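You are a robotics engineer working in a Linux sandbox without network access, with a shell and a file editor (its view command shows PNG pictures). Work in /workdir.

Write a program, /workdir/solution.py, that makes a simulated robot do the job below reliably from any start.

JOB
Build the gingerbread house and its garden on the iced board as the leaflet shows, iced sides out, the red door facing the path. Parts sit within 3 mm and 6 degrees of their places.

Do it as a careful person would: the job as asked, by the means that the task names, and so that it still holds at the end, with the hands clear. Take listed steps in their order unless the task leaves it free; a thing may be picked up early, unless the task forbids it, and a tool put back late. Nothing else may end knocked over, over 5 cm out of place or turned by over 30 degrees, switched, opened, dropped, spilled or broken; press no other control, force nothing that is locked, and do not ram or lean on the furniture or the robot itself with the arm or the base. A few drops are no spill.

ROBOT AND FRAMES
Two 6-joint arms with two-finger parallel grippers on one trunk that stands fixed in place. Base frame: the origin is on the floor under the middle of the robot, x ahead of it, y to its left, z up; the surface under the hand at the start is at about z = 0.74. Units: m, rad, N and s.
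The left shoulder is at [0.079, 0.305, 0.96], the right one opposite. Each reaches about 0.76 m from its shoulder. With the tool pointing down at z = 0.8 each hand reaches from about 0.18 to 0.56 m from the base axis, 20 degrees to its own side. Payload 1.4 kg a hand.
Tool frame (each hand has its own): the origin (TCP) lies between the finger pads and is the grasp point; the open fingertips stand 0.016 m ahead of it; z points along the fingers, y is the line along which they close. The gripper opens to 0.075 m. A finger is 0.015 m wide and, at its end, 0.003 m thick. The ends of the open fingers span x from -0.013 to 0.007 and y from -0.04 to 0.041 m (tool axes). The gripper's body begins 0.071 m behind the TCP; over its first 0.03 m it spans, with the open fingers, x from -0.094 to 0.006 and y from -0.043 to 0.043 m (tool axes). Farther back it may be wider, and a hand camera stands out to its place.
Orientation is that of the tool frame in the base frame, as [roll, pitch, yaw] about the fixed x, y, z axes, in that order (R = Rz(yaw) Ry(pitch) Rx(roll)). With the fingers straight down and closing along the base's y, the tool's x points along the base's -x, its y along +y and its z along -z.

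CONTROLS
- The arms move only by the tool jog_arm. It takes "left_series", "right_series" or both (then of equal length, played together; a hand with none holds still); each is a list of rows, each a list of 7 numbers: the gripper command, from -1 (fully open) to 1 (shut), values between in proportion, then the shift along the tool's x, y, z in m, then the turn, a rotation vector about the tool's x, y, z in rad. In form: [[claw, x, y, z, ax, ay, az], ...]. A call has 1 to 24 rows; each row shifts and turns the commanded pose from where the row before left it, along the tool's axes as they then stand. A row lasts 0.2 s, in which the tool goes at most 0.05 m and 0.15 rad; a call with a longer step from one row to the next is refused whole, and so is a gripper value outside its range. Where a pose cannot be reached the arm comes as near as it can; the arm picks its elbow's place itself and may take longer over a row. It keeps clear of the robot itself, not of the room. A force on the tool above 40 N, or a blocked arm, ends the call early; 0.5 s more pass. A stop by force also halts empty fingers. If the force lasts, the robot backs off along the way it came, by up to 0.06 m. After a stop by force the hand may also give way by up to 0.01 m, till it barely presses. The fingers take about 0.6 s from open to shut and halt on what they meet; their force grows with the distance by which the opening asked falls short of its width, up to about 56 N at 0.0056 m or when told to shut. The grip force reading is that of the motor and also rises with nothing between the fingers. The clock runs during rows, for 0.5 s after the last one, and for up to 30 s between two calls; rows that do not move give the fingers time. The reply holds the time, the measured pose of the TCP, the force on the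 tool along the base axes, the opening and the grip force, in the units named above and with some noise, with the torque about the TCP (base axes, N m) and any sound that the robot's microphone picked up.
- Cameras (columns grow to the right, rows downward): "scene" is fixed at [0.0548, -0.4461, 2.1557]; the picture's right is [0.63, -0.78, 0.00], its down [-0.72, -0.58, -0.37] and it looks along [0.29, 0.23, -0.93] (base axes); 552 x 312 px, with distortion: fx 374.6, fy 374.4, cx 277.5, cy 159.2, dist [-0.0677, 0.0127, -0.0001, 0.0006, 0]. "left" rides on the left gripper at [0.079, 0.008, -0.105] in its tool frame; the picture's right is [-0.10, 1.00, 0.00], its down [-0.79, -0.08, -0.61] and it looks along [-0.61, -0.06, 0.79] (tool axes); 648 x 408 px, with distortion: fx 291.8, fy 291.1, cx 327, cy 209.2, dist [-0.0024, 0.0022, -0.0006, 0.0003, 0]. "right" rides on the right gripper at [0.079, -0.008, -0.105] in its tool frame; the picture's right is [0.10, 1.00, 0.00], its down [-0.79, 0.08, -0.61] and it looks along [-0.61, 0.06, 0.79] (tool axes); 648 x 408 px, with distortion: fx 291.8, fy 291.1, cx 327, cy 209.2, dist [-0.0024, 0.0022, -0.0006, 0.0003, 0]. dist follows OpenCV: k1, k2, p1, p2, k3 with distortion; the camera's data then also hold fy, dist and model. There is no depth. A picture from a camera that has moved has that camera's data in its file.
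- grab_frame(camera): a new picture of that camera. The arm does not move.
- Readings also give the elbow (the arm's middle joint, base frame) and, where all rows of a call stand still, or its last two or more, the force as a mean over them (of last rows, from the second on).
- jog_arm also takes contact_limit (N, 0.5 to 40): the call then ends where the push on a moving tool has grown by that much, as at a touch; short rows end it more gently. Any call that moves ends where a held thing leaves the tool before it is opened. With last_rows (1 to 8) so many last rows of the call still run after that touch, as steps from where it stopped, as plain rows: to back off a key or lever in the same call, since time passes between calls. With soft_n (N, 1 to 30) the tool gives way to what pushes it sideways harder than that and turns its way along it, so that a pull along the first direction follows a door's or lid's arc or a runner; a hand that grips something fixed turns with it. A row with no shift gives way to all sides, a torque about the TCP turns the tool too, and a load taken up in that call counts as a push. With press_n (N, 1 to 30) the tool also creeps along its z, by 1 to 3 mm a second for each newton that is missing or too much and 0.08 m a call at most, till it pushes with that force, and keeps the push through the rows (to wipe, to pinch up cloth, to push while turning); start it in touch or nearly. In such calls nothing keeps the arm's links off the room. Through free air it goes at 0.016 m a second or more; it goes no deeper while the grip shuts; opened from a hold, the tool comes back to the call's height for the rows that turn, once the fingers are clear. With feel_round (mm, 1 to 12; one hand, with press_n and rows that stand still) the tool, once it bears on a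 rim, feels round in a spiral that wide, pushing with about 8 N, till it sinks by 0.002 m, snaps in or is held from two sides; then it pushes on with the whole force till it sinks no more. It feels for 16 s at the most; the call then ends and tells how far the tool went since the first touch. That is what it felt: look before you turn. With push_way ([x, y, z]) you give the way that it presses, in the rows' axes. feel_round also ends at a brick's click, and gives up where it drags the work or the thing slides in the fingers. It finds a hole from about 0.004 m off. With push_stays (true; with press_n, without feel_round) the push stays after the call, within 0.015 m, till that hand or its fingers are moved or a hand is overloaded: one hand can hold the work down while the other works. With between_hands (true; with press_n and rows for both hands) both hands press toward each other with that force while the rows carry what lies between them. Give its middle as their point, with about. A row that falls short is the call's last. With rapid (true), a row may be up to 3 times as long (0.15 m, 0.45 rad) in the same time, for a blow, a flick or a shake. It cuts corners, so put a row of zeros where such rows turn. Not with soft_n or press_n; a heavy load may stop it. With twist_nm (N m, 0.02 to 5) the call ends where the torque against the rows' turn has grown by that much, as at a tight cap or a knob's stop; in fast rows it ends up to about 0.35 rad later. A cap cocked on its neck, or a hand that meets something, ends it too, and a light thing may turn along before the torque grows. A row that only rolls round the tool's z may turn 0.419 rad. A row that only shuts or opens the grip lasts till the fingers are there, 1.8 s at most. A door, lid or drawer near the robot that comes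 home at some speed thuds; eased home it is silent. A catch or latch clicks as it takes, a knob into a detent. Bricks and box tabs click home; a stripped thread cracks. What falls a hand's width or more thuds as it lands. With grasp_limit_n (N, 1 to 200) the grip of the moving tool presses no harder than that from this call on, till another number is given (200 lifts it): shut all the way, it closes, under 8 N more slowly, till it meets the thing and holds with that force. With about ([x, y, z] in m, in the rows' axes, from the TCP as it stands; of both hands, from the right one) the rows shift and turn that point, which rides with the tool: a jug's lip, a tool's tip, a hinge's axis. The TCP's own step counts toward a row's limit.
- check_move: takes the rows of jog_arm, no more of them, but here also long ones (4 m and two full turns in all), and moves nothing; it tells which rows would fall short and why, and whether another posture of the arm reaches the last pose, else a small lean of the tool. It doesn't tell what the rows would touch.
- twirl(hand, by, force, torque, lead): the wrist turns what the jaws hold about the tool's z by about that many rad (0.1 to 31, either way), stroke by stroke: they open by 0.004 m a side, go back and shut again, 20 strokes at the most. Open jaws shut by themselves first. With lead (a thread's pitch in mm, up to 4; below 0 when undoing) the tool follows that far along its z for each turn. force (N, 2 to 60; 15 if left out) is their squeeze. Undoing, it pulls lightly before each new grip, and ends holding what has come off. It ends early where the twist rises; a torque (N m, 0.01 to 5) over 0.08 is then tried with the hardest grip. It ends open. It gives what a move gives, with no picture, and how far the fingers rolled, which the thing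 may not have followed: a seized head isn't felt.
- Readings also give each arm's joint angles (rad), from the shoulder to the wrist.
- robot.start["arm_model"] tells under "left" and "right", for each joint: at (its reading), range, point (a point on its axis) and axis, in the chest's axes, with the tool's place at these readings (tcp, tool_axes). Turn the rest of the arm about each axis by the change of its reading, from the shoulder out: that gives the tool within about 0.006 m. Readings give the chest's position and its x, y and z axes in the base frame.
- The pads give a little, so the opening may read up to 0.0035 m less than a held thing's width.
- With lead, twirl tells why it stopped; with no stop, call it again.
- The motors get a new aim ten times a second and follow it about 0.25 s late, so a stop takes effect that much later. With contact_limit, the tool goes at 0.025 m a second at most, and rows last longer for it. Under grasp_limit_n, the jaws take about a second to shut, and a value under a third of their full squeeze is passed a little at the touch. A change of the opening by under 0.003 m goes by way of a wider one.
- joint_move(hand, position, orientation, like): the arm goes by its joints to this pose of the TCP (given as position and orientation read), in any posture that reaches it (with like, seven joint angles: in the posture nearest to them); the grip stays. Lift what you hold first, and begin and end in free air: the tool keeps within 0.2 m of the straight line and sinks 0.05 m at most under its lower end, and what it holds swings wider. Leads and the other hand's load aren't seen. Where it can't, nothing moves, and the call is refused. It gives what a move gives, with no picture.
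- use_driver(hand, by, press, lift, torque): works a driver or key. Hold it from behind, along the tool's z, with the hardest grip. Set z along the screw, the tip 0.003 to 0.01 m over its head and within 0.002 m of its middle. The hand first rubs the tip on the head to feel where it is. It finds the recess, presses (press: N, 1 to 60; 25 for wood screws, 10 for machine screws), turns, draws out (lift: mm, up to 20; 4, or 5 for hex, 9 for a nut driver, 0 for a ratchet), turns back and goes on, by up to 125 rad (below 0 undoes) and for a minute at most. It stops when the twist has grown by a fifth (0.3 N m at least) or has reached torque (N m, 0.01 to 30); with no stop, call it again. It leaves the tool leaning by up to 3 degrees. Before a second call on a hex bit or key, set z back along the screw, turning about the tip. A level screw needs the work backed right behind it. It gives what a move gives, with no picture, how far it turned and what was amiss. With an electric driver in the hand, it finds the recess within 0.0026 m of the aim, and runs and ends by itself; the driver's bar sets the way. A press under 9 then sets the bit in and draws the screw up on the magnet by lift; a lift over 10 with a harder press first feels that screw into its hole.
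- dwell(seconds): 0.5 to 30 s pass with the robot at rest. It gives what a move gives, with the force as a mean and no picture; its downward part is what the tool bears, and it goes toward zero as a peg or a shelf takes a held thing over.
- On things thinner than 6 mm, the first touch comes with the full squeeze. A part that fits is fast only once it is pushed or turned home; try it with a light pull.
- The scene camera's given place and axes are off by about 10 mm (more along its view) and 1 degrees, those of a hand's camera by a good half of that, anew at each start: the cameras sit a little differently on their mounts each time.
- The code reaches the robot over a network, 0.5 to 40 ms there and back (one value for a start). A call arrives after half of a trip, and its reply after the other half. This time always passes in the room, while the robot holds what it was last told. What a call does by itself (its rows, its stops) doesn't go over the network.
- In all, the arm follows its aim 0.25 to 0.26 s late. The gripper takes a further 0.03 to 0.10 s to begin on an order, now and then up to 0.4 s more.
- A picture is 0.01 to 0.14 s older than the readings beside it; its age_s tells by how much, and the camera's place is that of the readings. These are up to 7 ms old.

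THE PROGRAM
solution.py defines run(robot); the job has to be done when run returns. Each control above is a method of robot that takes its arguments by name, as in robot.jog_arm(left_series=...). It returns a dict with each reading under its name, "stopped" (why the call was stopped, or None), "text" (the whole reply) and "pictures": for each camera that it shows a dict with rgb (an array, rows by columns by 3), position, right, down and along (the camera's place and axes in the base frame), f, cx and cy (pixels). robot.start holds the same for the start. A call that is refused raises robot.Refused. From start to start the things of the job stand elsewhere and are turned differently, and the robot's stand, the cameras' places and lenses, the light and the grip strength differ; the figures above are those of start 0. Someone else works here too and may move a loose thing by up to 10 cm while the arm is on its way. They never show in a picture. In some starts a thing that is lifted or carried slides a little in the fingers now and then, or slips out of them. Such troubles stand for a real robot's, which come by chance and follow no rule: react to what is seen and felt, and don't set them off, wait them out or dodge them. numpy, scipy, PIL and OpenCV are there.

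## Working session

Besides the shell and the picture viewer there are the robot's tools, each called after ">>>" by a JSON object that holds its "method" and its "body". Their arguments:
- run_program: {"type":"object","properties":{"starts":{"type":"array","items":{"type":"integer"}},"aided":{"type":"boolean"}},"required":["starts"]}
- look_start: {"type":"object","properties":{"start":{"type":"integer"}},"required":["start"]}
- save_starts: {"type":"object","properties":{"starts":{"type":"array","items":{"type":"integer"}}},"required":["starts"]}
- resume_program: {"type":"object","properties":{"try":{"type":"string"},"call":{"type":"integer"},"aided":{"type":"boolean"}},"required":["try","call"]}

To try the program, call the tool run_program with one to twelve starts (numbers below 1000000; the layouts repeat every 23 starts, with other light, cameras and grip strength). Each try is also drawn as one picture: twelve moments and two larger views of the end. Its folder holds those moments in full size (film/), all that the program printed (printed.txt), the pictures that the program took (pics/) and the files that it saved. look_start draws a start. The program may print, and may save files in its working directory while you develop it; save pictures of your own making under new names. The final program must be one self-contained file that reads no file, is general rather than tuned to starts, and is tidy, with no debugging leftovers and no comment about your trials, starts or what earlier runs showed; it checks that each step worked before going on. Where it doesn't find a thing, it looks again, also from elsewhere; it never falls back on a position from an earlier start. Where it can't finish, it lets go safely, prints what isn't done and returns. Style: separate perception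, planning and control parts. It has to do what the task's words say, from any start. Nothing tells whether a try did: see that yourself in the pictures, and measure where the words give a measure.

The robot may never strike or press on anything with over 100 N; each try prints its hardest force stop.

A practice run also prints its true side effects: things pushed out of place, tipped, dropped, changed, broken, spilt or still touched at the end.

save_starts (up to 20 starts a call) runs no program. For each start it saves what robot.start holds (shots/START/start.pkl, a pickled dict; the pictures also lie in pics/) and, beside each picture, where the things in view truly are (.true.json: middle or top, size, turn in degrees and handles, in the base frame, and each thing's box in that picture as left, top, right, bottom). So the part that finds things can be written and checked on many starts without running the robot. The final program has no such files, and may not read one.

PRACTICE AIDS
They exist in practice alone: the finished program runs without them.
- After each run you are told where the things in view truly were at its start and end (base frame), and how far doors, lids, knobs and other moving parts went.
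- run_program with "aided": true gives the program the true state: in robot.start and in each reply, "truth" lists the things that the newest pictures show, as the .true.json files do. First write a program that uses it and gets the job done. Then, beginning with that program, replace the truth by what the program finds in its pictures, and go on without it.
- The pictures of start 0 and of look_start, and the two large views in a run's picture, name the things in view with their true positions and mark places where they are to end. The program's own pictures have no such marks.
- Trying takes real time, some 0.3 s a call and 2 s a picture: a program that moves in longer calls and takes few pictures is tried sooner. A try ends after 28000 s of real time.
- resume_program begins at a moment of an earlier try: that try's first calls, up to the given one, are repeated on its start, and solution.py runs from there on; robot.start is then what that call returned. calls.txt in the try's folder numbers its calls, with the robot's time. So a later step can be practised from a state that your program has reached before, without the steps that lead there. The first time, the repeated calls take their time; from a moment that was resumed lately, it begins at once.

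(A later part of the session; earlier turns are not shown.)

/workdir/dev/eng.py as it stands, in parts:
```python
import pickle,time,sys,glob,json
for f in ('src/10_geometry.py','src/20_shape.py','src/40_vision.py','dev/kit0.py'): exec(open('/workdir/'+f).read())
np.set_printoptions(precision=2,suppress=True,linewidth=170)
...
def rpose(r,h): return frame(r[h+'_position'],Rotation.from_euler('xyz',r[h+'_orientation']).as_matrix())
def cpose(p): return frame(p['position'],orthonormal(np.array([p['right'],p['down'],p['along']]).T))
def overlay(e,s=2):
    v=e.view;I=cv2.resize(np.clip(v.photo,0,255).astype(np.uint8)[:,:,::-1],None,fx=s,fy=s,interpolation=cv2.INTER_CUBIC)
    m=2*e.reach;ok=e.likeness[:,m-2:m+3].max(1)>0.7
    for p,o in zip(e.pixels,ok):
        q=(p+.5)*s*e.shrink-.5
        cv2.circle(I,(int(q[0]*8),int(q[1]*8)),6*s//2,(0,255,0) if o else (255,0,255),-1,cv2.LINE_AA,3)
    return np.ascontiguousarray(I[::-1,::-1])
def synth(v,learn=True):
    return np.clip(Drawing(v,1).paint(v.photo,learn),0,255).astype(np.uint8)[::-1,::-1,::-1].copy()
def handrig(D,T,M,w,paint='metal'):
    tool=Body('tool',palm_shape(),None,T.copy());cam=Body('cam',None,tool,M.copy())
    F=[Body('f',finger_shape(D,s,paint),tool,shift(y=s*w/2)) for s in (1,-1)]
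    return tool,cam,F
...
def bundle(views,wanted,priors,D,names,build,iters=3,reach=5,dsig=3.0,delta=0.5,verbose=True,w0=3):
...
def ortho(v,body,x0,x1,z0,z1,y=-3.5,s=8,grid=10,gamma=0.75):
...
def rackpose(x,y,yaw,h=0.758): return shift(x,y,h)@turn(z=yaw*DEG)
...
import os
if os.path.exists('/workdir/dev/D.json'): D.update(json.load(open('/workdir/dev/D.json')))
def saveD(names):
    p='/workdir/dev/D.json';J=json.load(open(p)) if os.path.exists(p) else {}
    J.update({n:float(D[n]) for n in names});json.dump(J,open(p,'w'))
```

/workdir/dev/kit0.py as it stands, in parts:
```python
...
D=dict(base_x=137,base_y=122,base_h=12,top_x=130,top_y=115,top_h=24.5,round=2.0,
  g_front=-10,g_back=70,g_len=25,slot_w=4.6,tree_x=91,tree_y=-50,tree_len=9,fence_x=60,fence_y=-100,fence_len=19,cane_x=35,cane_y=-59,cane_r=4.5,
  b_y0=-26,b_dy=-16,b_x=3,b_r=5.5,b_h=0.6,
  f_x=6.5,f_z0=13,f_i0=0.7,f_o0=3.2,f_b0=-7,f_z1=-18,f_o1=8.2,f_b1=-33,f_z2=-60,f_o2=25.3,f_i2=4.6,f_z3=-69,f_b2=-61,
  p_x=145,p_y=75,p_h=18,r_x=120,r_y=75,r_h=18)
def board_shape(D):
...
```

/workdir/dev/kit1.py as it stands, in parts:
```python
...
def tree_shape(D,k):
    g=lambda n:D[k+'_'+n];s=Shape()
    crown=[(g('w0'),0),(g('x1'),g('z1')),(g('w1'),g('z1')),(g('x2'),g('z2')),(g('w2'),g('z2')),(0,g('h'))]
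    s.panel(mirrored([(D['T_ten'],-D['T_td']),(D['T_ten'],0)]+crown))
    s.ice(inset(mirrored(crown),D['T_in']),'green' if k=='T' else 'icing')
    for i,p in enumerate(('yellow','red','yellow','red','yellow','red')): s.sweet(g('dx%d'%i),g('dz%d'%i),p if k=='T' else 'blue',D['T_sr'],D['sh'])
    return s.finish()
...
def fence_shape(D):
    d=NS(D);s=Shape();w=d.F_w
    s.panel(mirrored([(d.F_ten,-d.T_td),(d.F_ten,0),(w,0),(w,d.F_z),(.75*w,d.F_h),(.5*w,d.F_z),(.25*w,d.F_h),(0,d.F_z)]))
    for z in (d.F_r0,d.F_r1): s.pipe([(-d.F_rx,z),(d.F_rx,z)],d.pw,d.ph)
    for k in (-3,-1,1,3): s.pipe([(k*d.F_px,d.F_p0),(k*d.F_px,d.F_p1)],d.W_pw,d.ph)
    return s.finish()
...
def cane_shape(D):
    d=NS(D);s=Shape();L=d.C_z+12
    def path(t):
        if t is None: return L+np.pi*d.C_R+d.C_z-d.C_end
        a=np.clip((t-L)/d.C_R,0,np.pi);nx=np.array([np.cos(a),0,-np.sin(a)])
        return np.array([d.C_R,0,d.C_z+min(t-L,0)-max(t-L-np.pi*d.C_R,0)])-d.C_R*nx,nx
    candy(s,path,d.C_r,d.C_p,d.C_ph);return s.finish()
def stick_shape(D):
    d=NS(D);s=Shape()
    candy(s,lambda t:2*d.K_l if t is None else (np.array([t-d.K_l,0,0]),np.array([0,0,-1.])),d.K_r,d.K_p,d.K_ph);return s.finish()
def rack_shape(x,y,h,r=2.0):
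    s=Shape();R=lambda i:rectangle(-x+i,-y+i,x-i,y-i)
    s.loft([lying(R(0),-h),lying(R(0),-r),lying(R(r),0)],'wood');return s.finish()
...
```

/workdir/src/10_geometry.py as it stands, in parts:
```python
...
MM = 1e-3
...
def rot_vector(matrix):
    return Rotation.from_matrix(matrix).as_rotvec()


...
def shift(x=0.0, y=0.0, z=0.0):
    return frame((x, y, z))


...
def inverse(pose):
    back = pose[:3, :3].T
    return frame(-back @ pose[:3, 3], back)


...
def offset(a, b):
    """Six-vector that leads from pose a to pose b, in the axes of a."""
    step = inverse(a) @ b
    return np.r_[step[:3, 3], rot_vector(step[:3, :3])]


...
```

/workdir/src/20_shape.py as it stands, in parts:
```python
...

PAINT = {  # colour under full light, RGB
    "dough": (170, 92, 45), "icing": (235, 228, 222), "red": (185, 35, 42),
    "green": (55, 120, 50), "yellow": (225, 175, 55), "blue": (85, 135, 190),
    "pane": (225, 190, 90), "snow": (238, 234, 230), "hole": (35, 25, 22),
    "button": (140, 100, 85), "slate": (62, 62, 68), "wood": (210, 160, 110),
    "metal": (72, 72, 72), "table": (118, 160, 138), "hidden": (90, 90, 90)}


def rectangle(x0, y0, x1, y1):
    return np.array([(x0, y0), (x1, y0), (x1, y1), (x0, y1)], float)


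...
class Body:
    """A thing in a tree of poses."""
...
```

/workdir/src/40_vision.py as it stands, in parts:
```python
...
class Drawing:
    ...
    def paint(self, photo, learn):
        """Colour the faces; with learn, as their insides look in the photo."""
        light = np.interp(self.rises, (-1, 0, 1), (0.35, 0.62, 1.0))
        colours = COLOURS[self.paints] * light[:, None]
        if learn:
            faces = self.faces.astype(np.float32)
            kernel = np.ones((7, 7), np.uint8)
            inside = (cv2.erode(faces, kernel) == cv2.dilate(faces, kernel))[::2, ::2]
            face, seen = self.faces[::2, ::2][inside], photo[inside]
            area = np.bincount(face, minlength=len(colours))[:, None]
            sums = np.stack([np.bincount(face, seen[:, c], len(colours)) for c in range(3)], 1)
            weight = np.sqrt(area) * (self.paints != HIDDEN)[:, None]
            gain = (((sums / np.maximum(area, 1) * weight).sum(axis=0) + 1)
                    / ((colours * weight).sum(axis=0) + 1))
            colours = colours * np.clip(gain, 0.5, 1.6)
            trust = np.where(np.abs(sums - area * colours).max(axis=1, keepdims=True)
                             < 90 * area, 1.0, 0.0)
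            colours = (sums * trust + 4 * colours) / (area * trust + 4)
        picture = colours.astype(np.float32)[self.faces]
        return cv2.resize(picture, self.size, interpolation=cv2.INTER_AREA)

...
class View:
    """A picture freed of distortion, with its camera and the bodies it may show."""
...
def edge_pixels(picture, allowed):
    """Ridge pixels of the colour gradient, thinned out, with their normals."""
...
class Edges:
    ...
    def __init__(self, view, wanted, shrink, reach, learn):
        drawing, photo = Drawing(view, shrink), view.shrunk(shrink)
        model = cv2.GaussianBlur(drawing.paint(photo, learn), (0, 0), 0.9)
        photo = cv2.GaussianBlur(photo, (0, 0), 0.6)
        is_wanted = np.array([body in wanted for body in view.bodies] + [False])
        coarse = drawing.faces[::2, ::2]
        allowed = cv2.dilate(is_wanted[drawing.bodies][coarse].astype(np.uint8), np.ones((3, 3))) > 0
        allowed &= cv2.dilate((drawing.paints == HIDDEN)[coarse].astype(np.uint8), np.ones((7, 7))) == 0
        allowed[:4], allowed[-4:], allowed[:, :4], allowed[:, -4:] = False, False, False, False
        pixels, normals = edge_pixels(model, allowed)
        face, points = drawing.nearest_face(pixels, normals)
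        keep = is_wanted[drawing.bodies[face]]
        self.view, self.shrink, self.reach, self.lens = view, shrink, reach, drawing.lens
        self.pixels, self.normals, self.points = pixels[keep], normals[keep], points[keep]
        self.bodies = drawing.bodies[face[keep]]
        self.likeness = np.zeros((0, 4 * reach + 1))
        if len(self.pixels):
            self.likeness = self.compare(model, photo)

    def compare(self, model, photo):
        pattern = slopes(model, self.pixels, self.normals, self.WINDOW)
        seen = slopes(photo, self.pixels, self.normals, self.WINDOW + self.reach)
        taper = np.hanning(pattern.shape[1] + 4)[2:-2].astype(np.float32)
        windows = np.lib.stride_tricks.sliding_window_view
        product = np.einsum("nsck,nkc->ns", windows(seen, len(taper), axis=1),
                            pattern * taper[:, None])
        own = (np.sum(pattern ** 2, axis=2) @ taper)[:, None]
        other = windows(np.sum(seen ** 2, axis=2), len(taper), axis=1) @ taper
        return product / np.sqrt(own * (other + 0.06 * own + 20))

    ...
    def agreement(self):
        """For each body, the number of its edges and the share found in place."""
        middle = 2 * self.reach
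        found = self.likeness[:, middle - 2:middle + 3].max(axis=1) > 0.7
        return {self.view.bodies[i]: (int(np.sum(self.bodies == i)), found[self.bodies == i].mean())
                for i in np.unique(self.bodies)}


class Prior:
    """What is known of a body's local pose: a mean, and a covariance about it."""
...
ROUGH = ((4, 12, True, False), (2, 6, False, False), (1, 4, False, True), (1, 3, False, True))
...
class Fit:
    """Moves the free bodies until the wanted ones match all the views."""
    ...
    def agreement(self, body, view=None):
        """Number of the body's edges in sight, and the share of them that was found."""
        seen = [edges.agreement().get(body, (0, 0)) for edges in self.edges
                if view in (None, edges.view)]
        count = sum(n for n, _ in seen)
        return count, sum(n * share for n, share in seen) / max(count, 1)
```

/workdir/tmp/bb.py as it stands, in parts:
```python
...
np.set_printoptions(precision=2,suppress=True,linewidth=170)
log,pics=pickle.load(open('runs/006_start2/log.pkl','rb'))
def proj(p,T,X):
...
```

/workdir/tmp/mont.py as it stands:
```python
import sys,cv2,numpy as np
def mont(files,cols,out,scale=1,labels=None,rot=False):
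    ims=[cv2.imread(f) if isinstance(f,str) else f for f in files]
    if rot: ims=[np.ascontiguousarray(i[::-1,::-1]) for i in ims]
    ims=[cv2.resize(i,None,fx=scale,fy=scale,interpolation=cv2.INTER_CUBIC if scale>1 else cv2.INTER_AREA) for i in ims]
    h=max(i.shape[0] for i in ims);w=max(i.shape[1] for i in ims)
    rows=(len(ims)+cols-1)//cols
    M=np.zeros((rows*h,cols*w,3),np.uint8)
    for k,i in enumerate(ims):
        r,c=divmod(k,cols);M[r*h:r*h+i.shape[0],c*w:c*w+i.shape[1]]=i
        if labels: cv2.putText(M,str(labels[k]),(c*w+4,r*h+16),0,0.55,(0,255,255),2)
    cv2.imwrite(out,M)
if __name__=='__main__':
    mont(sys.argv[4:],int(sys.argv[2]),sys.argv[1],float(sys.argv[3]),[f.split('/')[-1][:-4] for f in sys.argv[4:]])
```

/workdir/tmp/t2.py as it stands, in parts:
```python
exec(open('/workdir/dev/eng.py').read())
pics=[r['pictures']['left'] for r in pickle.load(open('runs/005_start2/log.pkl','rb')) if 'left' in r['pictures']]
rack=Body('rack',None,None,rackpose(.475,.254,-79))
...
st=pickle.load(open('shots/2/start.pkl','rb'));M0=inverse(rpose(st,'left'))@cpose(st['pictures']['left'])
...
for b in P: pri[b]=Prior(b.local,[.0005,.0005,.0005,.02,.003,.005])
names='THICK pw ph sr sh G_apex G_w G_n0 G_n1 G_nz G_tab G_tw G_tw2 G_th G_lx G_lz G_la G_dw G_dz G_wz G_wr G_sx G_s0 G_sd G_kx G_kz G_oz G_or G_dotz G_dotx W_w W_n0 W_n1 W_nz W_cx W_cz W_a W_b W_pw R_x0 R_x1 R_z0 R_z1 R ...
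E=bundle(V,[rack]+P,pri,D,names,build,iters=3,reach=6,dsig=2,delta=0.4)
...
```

View /workdir/tmp/b.png

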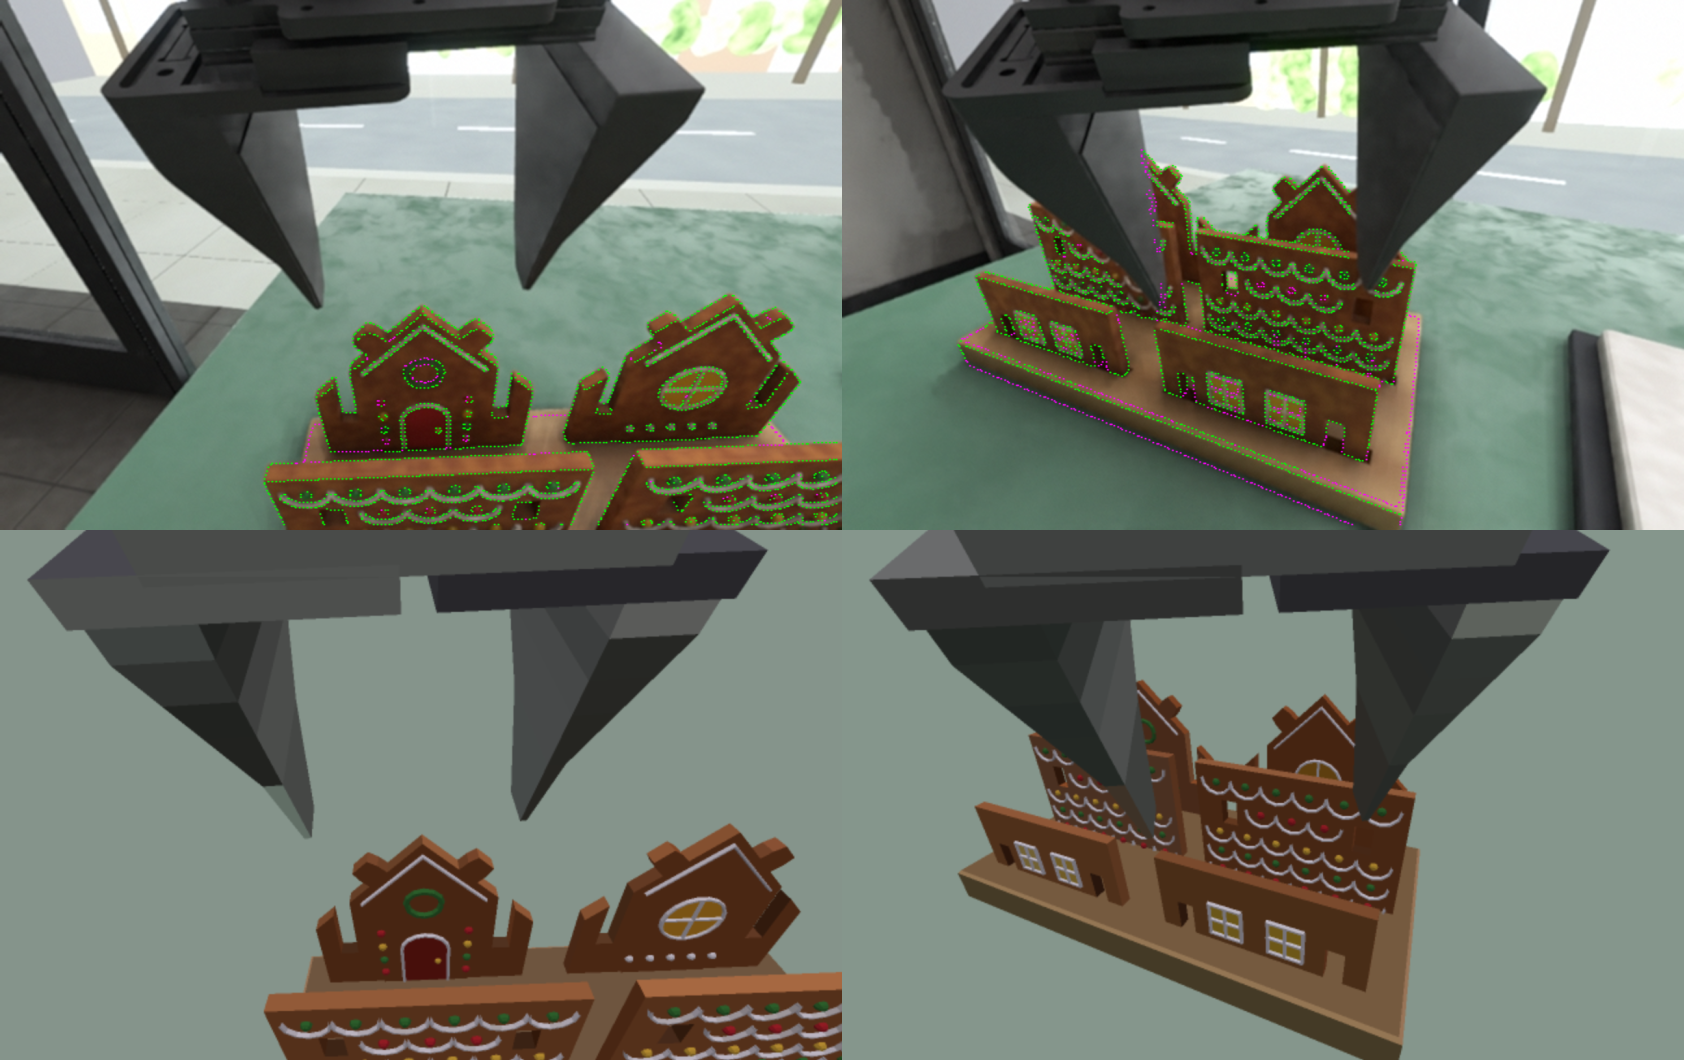

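```bash
cd /workdir; cat > tmp/t3.py <<'EOF'
src=open('/workdir/src/40_vision.py').read()
exec(open('/workdir/dev/eng.py').read())
src=src.replace('''        picture = colours.astype(np.float32)[self.faces]
''','''        picture = lin(colours.astype(np.float32))[self.faces]
''').replace('''        photo = cv2.GaussianBlur(photo, (0, 0), 0.6)''','''        photo = cv2.GaussianBlur(lin(photo), (0, 0), 0.6)''').replace('edge_pixels(model, allowed)','edge_pixels(unlin(model), allowed)').replace('''        taper = np.hanning''','''        level = cv2.blur(model,(5,5))[self.pixels[:,1].astype(int),self.pixels[:,0].astype(int)].mean(axis=1)
        gain = (GAM*(level/255)**(1-1/GAM))[:,None,None]
        pattern=pattern/gain;seen=seen/gain
        taper = np.hanning''')
exec(src)
lin=lambda x:(255*(np.clip(x,0,255)/255)**GAM).astype(np.float32)
unlin=lambda x:(255*(np.clip(x,0,255)/255)**(1/GAM)).astype(np.float32)
PAINT.update(dough=(165,95,52),icing=(205,190,175),red=(160,38,32),green=(70,110,52),yellow=(200,150,48),pane=(230,175,52),wood=(190,145,102))
COLOURS=np.array(list(PAINT.values()),np.float32)
exec(open('tmp/t2.py').read().split("names='THICK")[0].split('\n',1)[1])
D.update(p_x=145,p_y=75,p_h=18,p_r=0.2)
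D0=dict(D)
for GAM in (1.0,1.6,2.2):
    D.update(D0)
    E=bundle(V[::2],P,{b:p for b,p in pri.items() if b in P or b in [v.camera.parent for v in V[::2]]},D,'THICK pw ph G_w G_n0 G_n1 W_w W_n0 W_n1 R_x0 R_x1'.split(),build,iters=2,reach=4,dsig=2,delta=0.4)
log,pics=pickle.load(open('runs/006_start2/log.pkl','rb'))
M0=inverse(rpose(st,'right'))@cpose(st['pictures']['right'])
D.update(top_x=125,top_y=110,top_h=25,g_front=-4.7,g_back=75.8,g_len=25.8,slot_w=3.8,tree_x=88.5,tree_y=-45,tree_len=8.5,fence_x=58.4,fence_y=-92.3,fence_len=18.6,cane_x=34.2,cane_y=-54,cane_r=4.1,b_y0=-21,b_dy=-15.6,b_r=5.8,b_h=.4,round=1.5)
board=Body('board',board_shape(D),None,rackpose(.505,-.1,-90,.765))
def build(D): board.shape=board_shape(D)
V=[];pri={};GAM=1.0
for k in range(12):
    p=pics[k]['pic'];T=cpose(p)@inverse(M0)
    tool,cam,F=handrig(D,T,M0,0.075,'hidden')
    V.append(View(p,cam,[board,tool]+F));pr={tool:Prior(T,[.006]*3+[.06]*3)};f=Fit(V[-1:],[board],pr,ROUGH);pri.update(pr);print(k,offset(T,tool.local)*1e3,f.agreement(board))
D0=dict(D)
for GAM in (1.0,1.6,2.2):
    D.update(D0)
    E=bundle(V,[board],pri,D,'top_x top_y g_front g_back g_len slot_w tree_x tree_y tree_len fence_y fence_len cane_x cane_y cane_r b_r b_y0 b_dy round'.split(),build,iters=2,reach=4,dsig=2,delta=0.4)
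EOF
time python3 tmp/t3.py
```

```text
it 0 n 18280 inl 0.85 rms 0.262
it 1 n 18237 inl 0.86 rms 0.254
THICK=6.67(0.02), pw=1.66(0.04), ph=1.64(0.02), G_w=57.78(0.05), G_n0=37.47(0.04), G_n1=47.10(0.05), W_w=55.95(0.04), W_n0=35.64(0.10), W_n1=44.95(0.10), R_x0=35.17(0.08), R_x1=45.27(0.07)
it 0 n 18583 inl 0.83 rms 0.256
it 1 n 18559 inl 0.83 rms 0.255
THICK=6.65(0.02), pw=1.29(0.05), ph=1.62(0.02), G_w=57.84(0.05), G_n0=37.56(0.04), G_n1=46.93(0.05), W_w=55.95(0.05), W_n0=35.67(0.10), W_n1=44.82(0.10), R_x0=35.27(0.07), R_x1=45.24(0.06)
it 0 n 18805 inl 0.77 rms 0.274
it 1 n 18732 inl 0.77 rms 0.267
THICK=6.60(0.02), pw=0.98(0.05), ph=1.60(0.02), G_w=57.94(0.05), G_n0=37.64(0.04), G_n1=46.78(0.05), W_w=55.98(0.05), W_n0=35.72(0.07), W_n1=44.66(0.10), R_x0=35.27(0.08), R_x1=45.25(0.06)
0 [ -3.59   4.24   7.24  54.4  -49.48  33.07] (1095, np.float64(0.9981735159817352))
1 [ -3.96   5.93   7.6   70.13 -35.52  32.26] (956, np.float64(0.9853556485355649))
2 [-4.63  5.24  6.53 76.05 -4.31 32.56] (869, np.float64(1.0))
3 [-3.31  2.91  4.65 61.71 29.3  35.87] (722, np.float64(0.9986149584487535))
4 [ -4.37   4.29   9.15  27.42 -66.56  34.86] (924, np.float64(0.9318181818181818))
5 [ -3.85   4.22   7.47  49.82 -51.77  36.74] (1186, np.float64(0.9924114671163575))
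6 [-2.9   5.14  7.71 73.88  7.13 28.15] (895, np.float64(0.9351955307262569))
7 [ -2.86   4.98   6.69  54.79 -44.53  29.39] (1236, np.float64(0.9967637540453075))
8 [-2.36  4.68  6.28 69.14 14.72 25.5 ] (984, np.float64(0.8922764227642277))
9 [ -4.16   3.71   6.8   53.46 -46.5   34.64] (666, np.float64(0.9174174174174174))
10 [-2.96  5.38  6.91 67.82 16.74 26.03] (824, np.float64(0.9963592233009708))
11 [-4.04  5.77  6.87 66.68 17.65 26.7 ] (714, np.float64(0.9495798319327731))
it 0 n 11059 inl 0.93 rms 0.217
it 1 n 11010 inl 0.94 rms 0.209
top_x=125.59(0.03), top_y=110.35(0.03), g_front=-4.72(0.03), g_back=75.98(0.04), g_len=25.82(0.04), slot_w=3.81(0.01), tree_x=88.85(0.04), tree_y=-45.11(0.04), tree_len=8.52(0.04), fence_y=-92.54(0.03), fence_len=18.63(0.04), cane_x=34.35(0.04), cane_y=-54.18(0.05), cane_r=4.13(0.03), b_r=5.80(0.01), b_y0=-21.06(0.03), b_dy=-15.61(0.01), round=1.57(0.01)
it 0 n 10986 inl 0.93 rms 0.206
it 1 n 10978 inl 0.93 rms 0.199
top_x=125.54(0.03), top_y=110.33(0.03), g_front=-4.73(0.03), g_back=76.00(0.04), g_len=25.93(0.04), slot_w=3.91(0.01), tree_x=88.86(0.04), tree_y=-45.13(0.04), tree_len=8.62(0.04), fence_y=-92.56(0.03), fence_len=18.71(0.04), cane_x=34.34(0.04), cane_y=-54.21(0.05), cane_r=4.22(0.03), b_r=5.84(0.01), b_y0=-21.08(0.03), b_dy=-15.61(0.01), round=1.57(0.01)
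it 0 n 10886 inl 0.93 rms 0.202
it 1 n 10936 inl 0.93 rms 0.196
top_x=125.50(0.03), top_y=110.29(0.03), g_front=-4.72(0.03), g_back=76.02(0.04), g_len=26.01(0.04), slot_w=3.97(0.01), tree_x=88.86(0.04), tree_y=-45.12(0.04), tree_len=8.69(0.04), fence_y=-92.55(0.03), fence_len=18.77(0.04), cane_x=34.34(0.04), cane_y=-54.20(0.05), cane_r=4.29(0.03), b_r=5.87(0.01), b_y0=-21.08(0.04), b_dy=-15.62(0.01), round=1.56(0.01)<string>:222: RuntimeWarning: invalid value encountered in divide

real	1m38.018s
user	1m23.309s
sys	0m7.060s
```

```bash
cd /workdir; python3 - <<'EOF'
s=open('src/20_shape.py').read()
a=s.index('PAINT = {');b=s.index('def rectangle')
s=s[:a]+'''PAINT = {  # colour under full light, RGB
    "dough": (165, 95, 52), "icing": (215, 202, 190), "red": (165, 38, 34),
    "green": (66, 112, 52), "yellow": (205, 155, 48), "blue": (85, 125, 170),
    "pane": (228, 175, 55), "snow": (232, 228, 224), "hole": (35, 25, 22),
    "button": (140, 100, 85), "slate": (62, 62, 68), "wood": (195, 150, 105),
    "metal": (72, 72, 72), "table": (120, 155, 136), "hidden": (90, 90, 90)}


'''+s[b:]
open('src/20_shape.py','w').write(s)
s=open('src/40_vision.py').read()
s=s.replace("np.sqrt(own * (other + 0.06 * own + 20))","np.sqrt(own * (other + 0.06 * own + 20) + 1e-6)")
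open('src/40_vision.py','w').write(s)
import json
J=json.load(open('dev/D.json'))
J.update(THICK=6.7,p_x=145,p_y=75,p_h=18,p_r=0.5,top_x=125,top_y=110,top_h=25,g_front=-4.7,g_back=75.8,g_len=25.8,slot_w=3.82,tree_x=88.6,tree_y=-45,tree_len=8.5,fence_x=58.25,fence_y=-92.3,fence_len=18.6,cane_x=34.25,cane_y=-54.05,cane_r=4.13,b_y0=-21,b_dy=-15.57,b_r=5.8,b_h=.4,round=1.55,b_x=3.0)
json.dump(J,open('dev/D.json','w'))
EOF
cat > tmp/t4.py <<'EOF'
exec(open('/workdir/dev/eng.py').read())
log,pics=pickle.load(open('runs/006_start2/log.pkl','rb'))
rack=Body('rack',None,None,rackpose(.478,-.435,-98))
B=lambda n,x,y,z:Body(n,None,rack,shift(x*MM,y*MM,z*MM))
P=[B('tall',-78,2,1),B('small',-4,2,1),B('f1',-80,-52,1),B('f2',-2,-52,1)]
C=[B('c1',52,-52,0),B('c2',62,2,0),B('stick',0,52,13)]
def build(D):
    global THICK
    THICK=D['THICK']
    P[0].shape=tree_shape(D,'T');P[1].shape=tree_shape(D,'S');P[2].shape=P[3].shape=fence_shape(D);C[0].shape=C[1].shape=cane_shape(D);C[2].shape=stick_shape(D)
    rack.shape=rack_shape(D['r_x'],D['r_y'],D['r_h'],0.5)
build(D)
st=pickle.load(open('shots/2/start.pkl','rb'));M0=inverse(rpose(st,'right'))@cpose(st['pictures']['right'])
V=[];pri={}
for k in range(13,30):
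    p=pics[k]['pic'];T=cpose(p)@inverse(M0)
    tool,cam,F=handrig(D,T,M0,0.075,'hidden')
    V.append(View(p,cam,[rack,tool]+F+P+C));pr={tool:Prior(T,[.006]*3+[.06]*3)};f=Fit(V[-1:],[rack]+P,pr,ROUGH);pri.update(pr);print(k,offset(T,tool.local)*1e3,np.array([f.agreement(b)[1] for b in [rack]+P]))
if __name__=='__main__':
  for b in P: pri[b]=Prior(b.local,[.001,.001,.0005,.02,.003,.005])
  names=[n for n in D if n[:2] in('T_','S_','F_') and n not in ('T_ten','T_td','F_ten','F_w')]
  E=bundle(V,[rack]+P,pri,D,names,build,iters=3,reach=4,dsig=2,delta=0.4)
  saveD(names)
  for b in P: print(b.name,b.local[:3,3]*1e3,rot_vector(b.local[:3,:3])*1e3)
  pickle.dump(([v.camera.parent.local for v in V],[b.local for b in P]),open('tmp/rp.pkl','wb'))
  mont([overlay(E[k],2)[300:,300:1100] for k in (6,8)]+[cv2.resize(synth(V[k]),None,fx=2,fy=2)[300:,300:1100] for k in (6,8)],2,'tmp/b.png',1)
EOF
time python3 tmp/t4.py
```

```text
13 [ -3.76   3.11   2.78  59.76 -37.34  44.49] [0.5  0.94 0.91 0.99 0.98]
14 [ -2.56   1.64   3.39  57.45 -29.28  43.32] [0.4  0.91 0.69 0.95 0.93]
15 [ -5.43   1.53   3.79  35.02 -48.88  46.86] [0.52 0.92 0.76 0.96 0.95]
16 [ -3.84   3.21   1.88  57.87 -38.33  42.6 ] [0.23 0.84 0.7  0.9  0.84]
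17 [ -2.75   1.9    3.69  54.28 -34.47  40.54] [0.02 0.95 0.72 0.81 0.96]
18 [ -5.79   2.28   3.94  38.45 -39.31  46.76] [0.43 0.79 0.73 0.89 0.85]
19 [ -1.88   3.01   2.95  52.09 -28.92  41.6 ] [0.43 0.7  0.7  0.9  0.89]
20 [ -0.33   1.25   3.86  59.12 -28.39  44.73] [0.16 0.84 0.74 0.8  0.84]
21 [ -4.44   1.27   3.59  44.58 -29.2   42.3 ] [0.59 0.69 0.5  0.   0.91]
22 [ -1.54   1.74   4.44  43.66 -23.41  39.49] [0.46 0.76 0.63 0.97 0.95]
23 [ -0.49   1.3    3.76  61.84 -19.17  43.44] [0.51 0.87 0.71 0.93 0.98]
24 [ -3.91  -0.56   3.67  35.51 -34.38  43.02] [0.62 0.79 0.71 0.81 0.93]
25 [ -2.21   0.37   4.68  55.25 -30.86  42.66] [0.19 0.95 0.72 0.71 0.79]
26 [ -2.9    2.91   4.19  25.5  -41.16  33.08] [0.04 0.86 0.82 0.54 0.87]
27 [ -7.01   3.57   5.18  -5.43 -48.82  46.12] [0.   0.69 0.76 0.47 0.66]
28 [-0.17  4.31  4.66 62.52 -2.38 36.93] [0.16 0.88 0.63 0.76 0.72]
29 [-1.81  5.37  4.41 32.29 43.33 32.32] [0.15 0.73 0.72 0.41 0.28]
it 0 n 20884 inl 0.63 rms 0.386
it 1 n 21177 inl 0.65 rms 0.370
it 2 n 21076 inl 0.65 rms 0.367
T_w0=26.20(0.05), T_x1=10.35(0.07), T_z1=28.99(0.07), T_w1=20.10(0.05), T_x2=6.06(0.06), T_z2=54.12(0.08), T_w2=13.28(0.04), T_h=81.10(0.12), T_in=1.59(0.02), S_w0=20.72(0.06), S_x1=8.23(0.08), S_z1=21.36(0.08), S_w1=15.92(0.06), S_x2=4.83(0.08), S_z2=39.89(0.10), S_w2=10.49(0.06), S_h=60.10(0.16), F_z=24.60(0.04), F_h=32.34(0.05), F_r0=8.73(0.04), F_r1=19.81(0.03), F_rx=27.22(0.05), F_p0=3.65(0.08), F_p1=29.07(0.12), F_px=7.56(0.01), T_dx0=-0.12(0.06), T_dz0=60.50(0.10), T_dx1=5.82(0.08), T_dz1=40.83(0.11), T_dx2=-6.73(0.07), T_dz2=35.99(0.10), T_dx3=-0.05(0.09), T_dz3=23.51(0.12), T_dx4=10.57(0.08), T_dz4=11.64(0.12), T_dx5=-11.89(0.12), T_dz5=9.51(0.16), S_dx0=0.04(0.17), S_dz0=45.32(0.15), S_dx1=4.69(0.17), S_dz1=30.86(0.16), S_dx2=-5.40(0.18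), S_dz2=27.31(0.16), S_dx3=-0.01(0.17), S_dz3=18.15(0.18), S_dx4=8.47(0.21), S_dz4=9.25(0.20), S_dx5=-9.66(0.19), S_dz5=7.49(0.21), T_sr=2.31(0.02)
tall [-77.37   2.71  -0.65] [-11.68   4.49   1.98]
small [-3.38  2.27  0.14] [-6.97  6.68  5.11]
f1 [-79.78 -52.03   0.78] [-2.04  4.33  1.05]
f2 [ -1.2  -52.01   0.59] [3.83 2.48 0.07]
real	1m29.834s
user	1m27.559s
sys	0m5.636s
```

View /workdir/tmp/b.png

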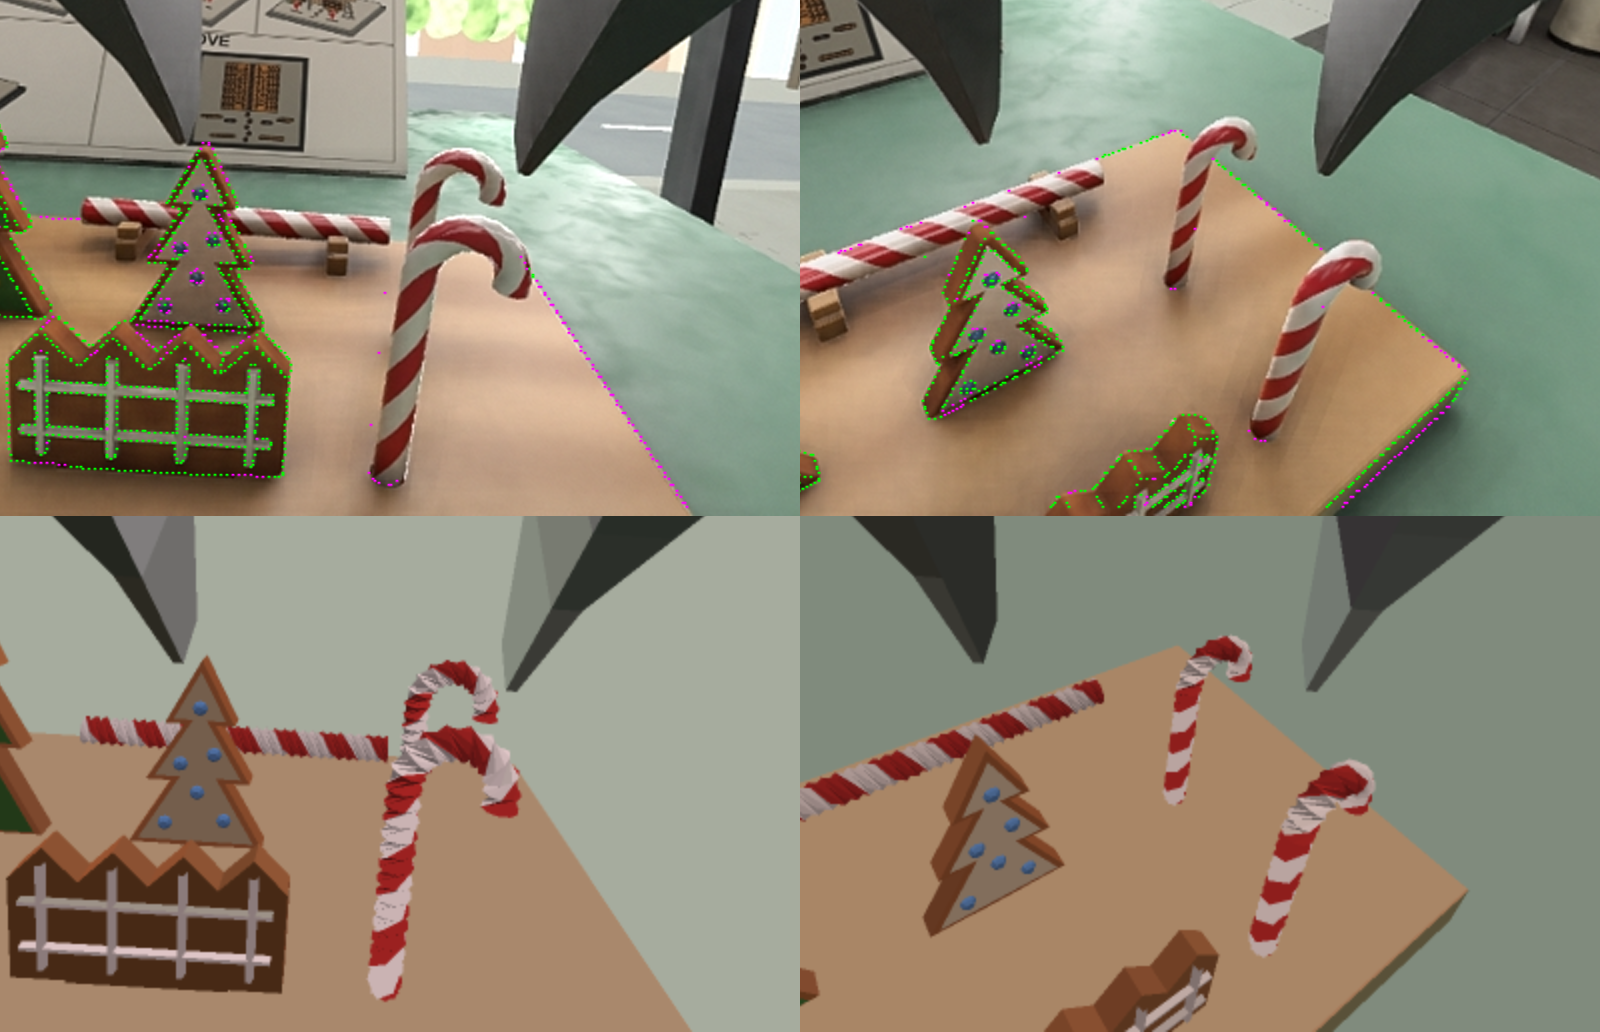

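```bash
cd /workdir; cat > tmp/t5.py <<'EOF'
__name__='x'
exec(open('/workdir/tmp/t4.py').read())
a=np.hstack([ortho(V[k],C[0],-15,35,-5,72,y=-1,s=8) for k in (6,3,9,8)])
b=np.hstack([ortho(V[k],P[j],-30,30,-5,85,y=-3.5,s=6) for k,j in ((6,0),(0,0),(6,1),(6,3))])
c=ortho(V[7],C[2],-70,70,-18,12,y=0,s=10)
mont([np.vstack([a,np.pad(b,((0,0),(0,160),(0,0))),np.pad(c,((0,0),(0,200),(0,0)))])],1,'tmp/b.png',1)
EOF
python3 tmp/t5.py >/dev/null
```

```text
(no output)
```

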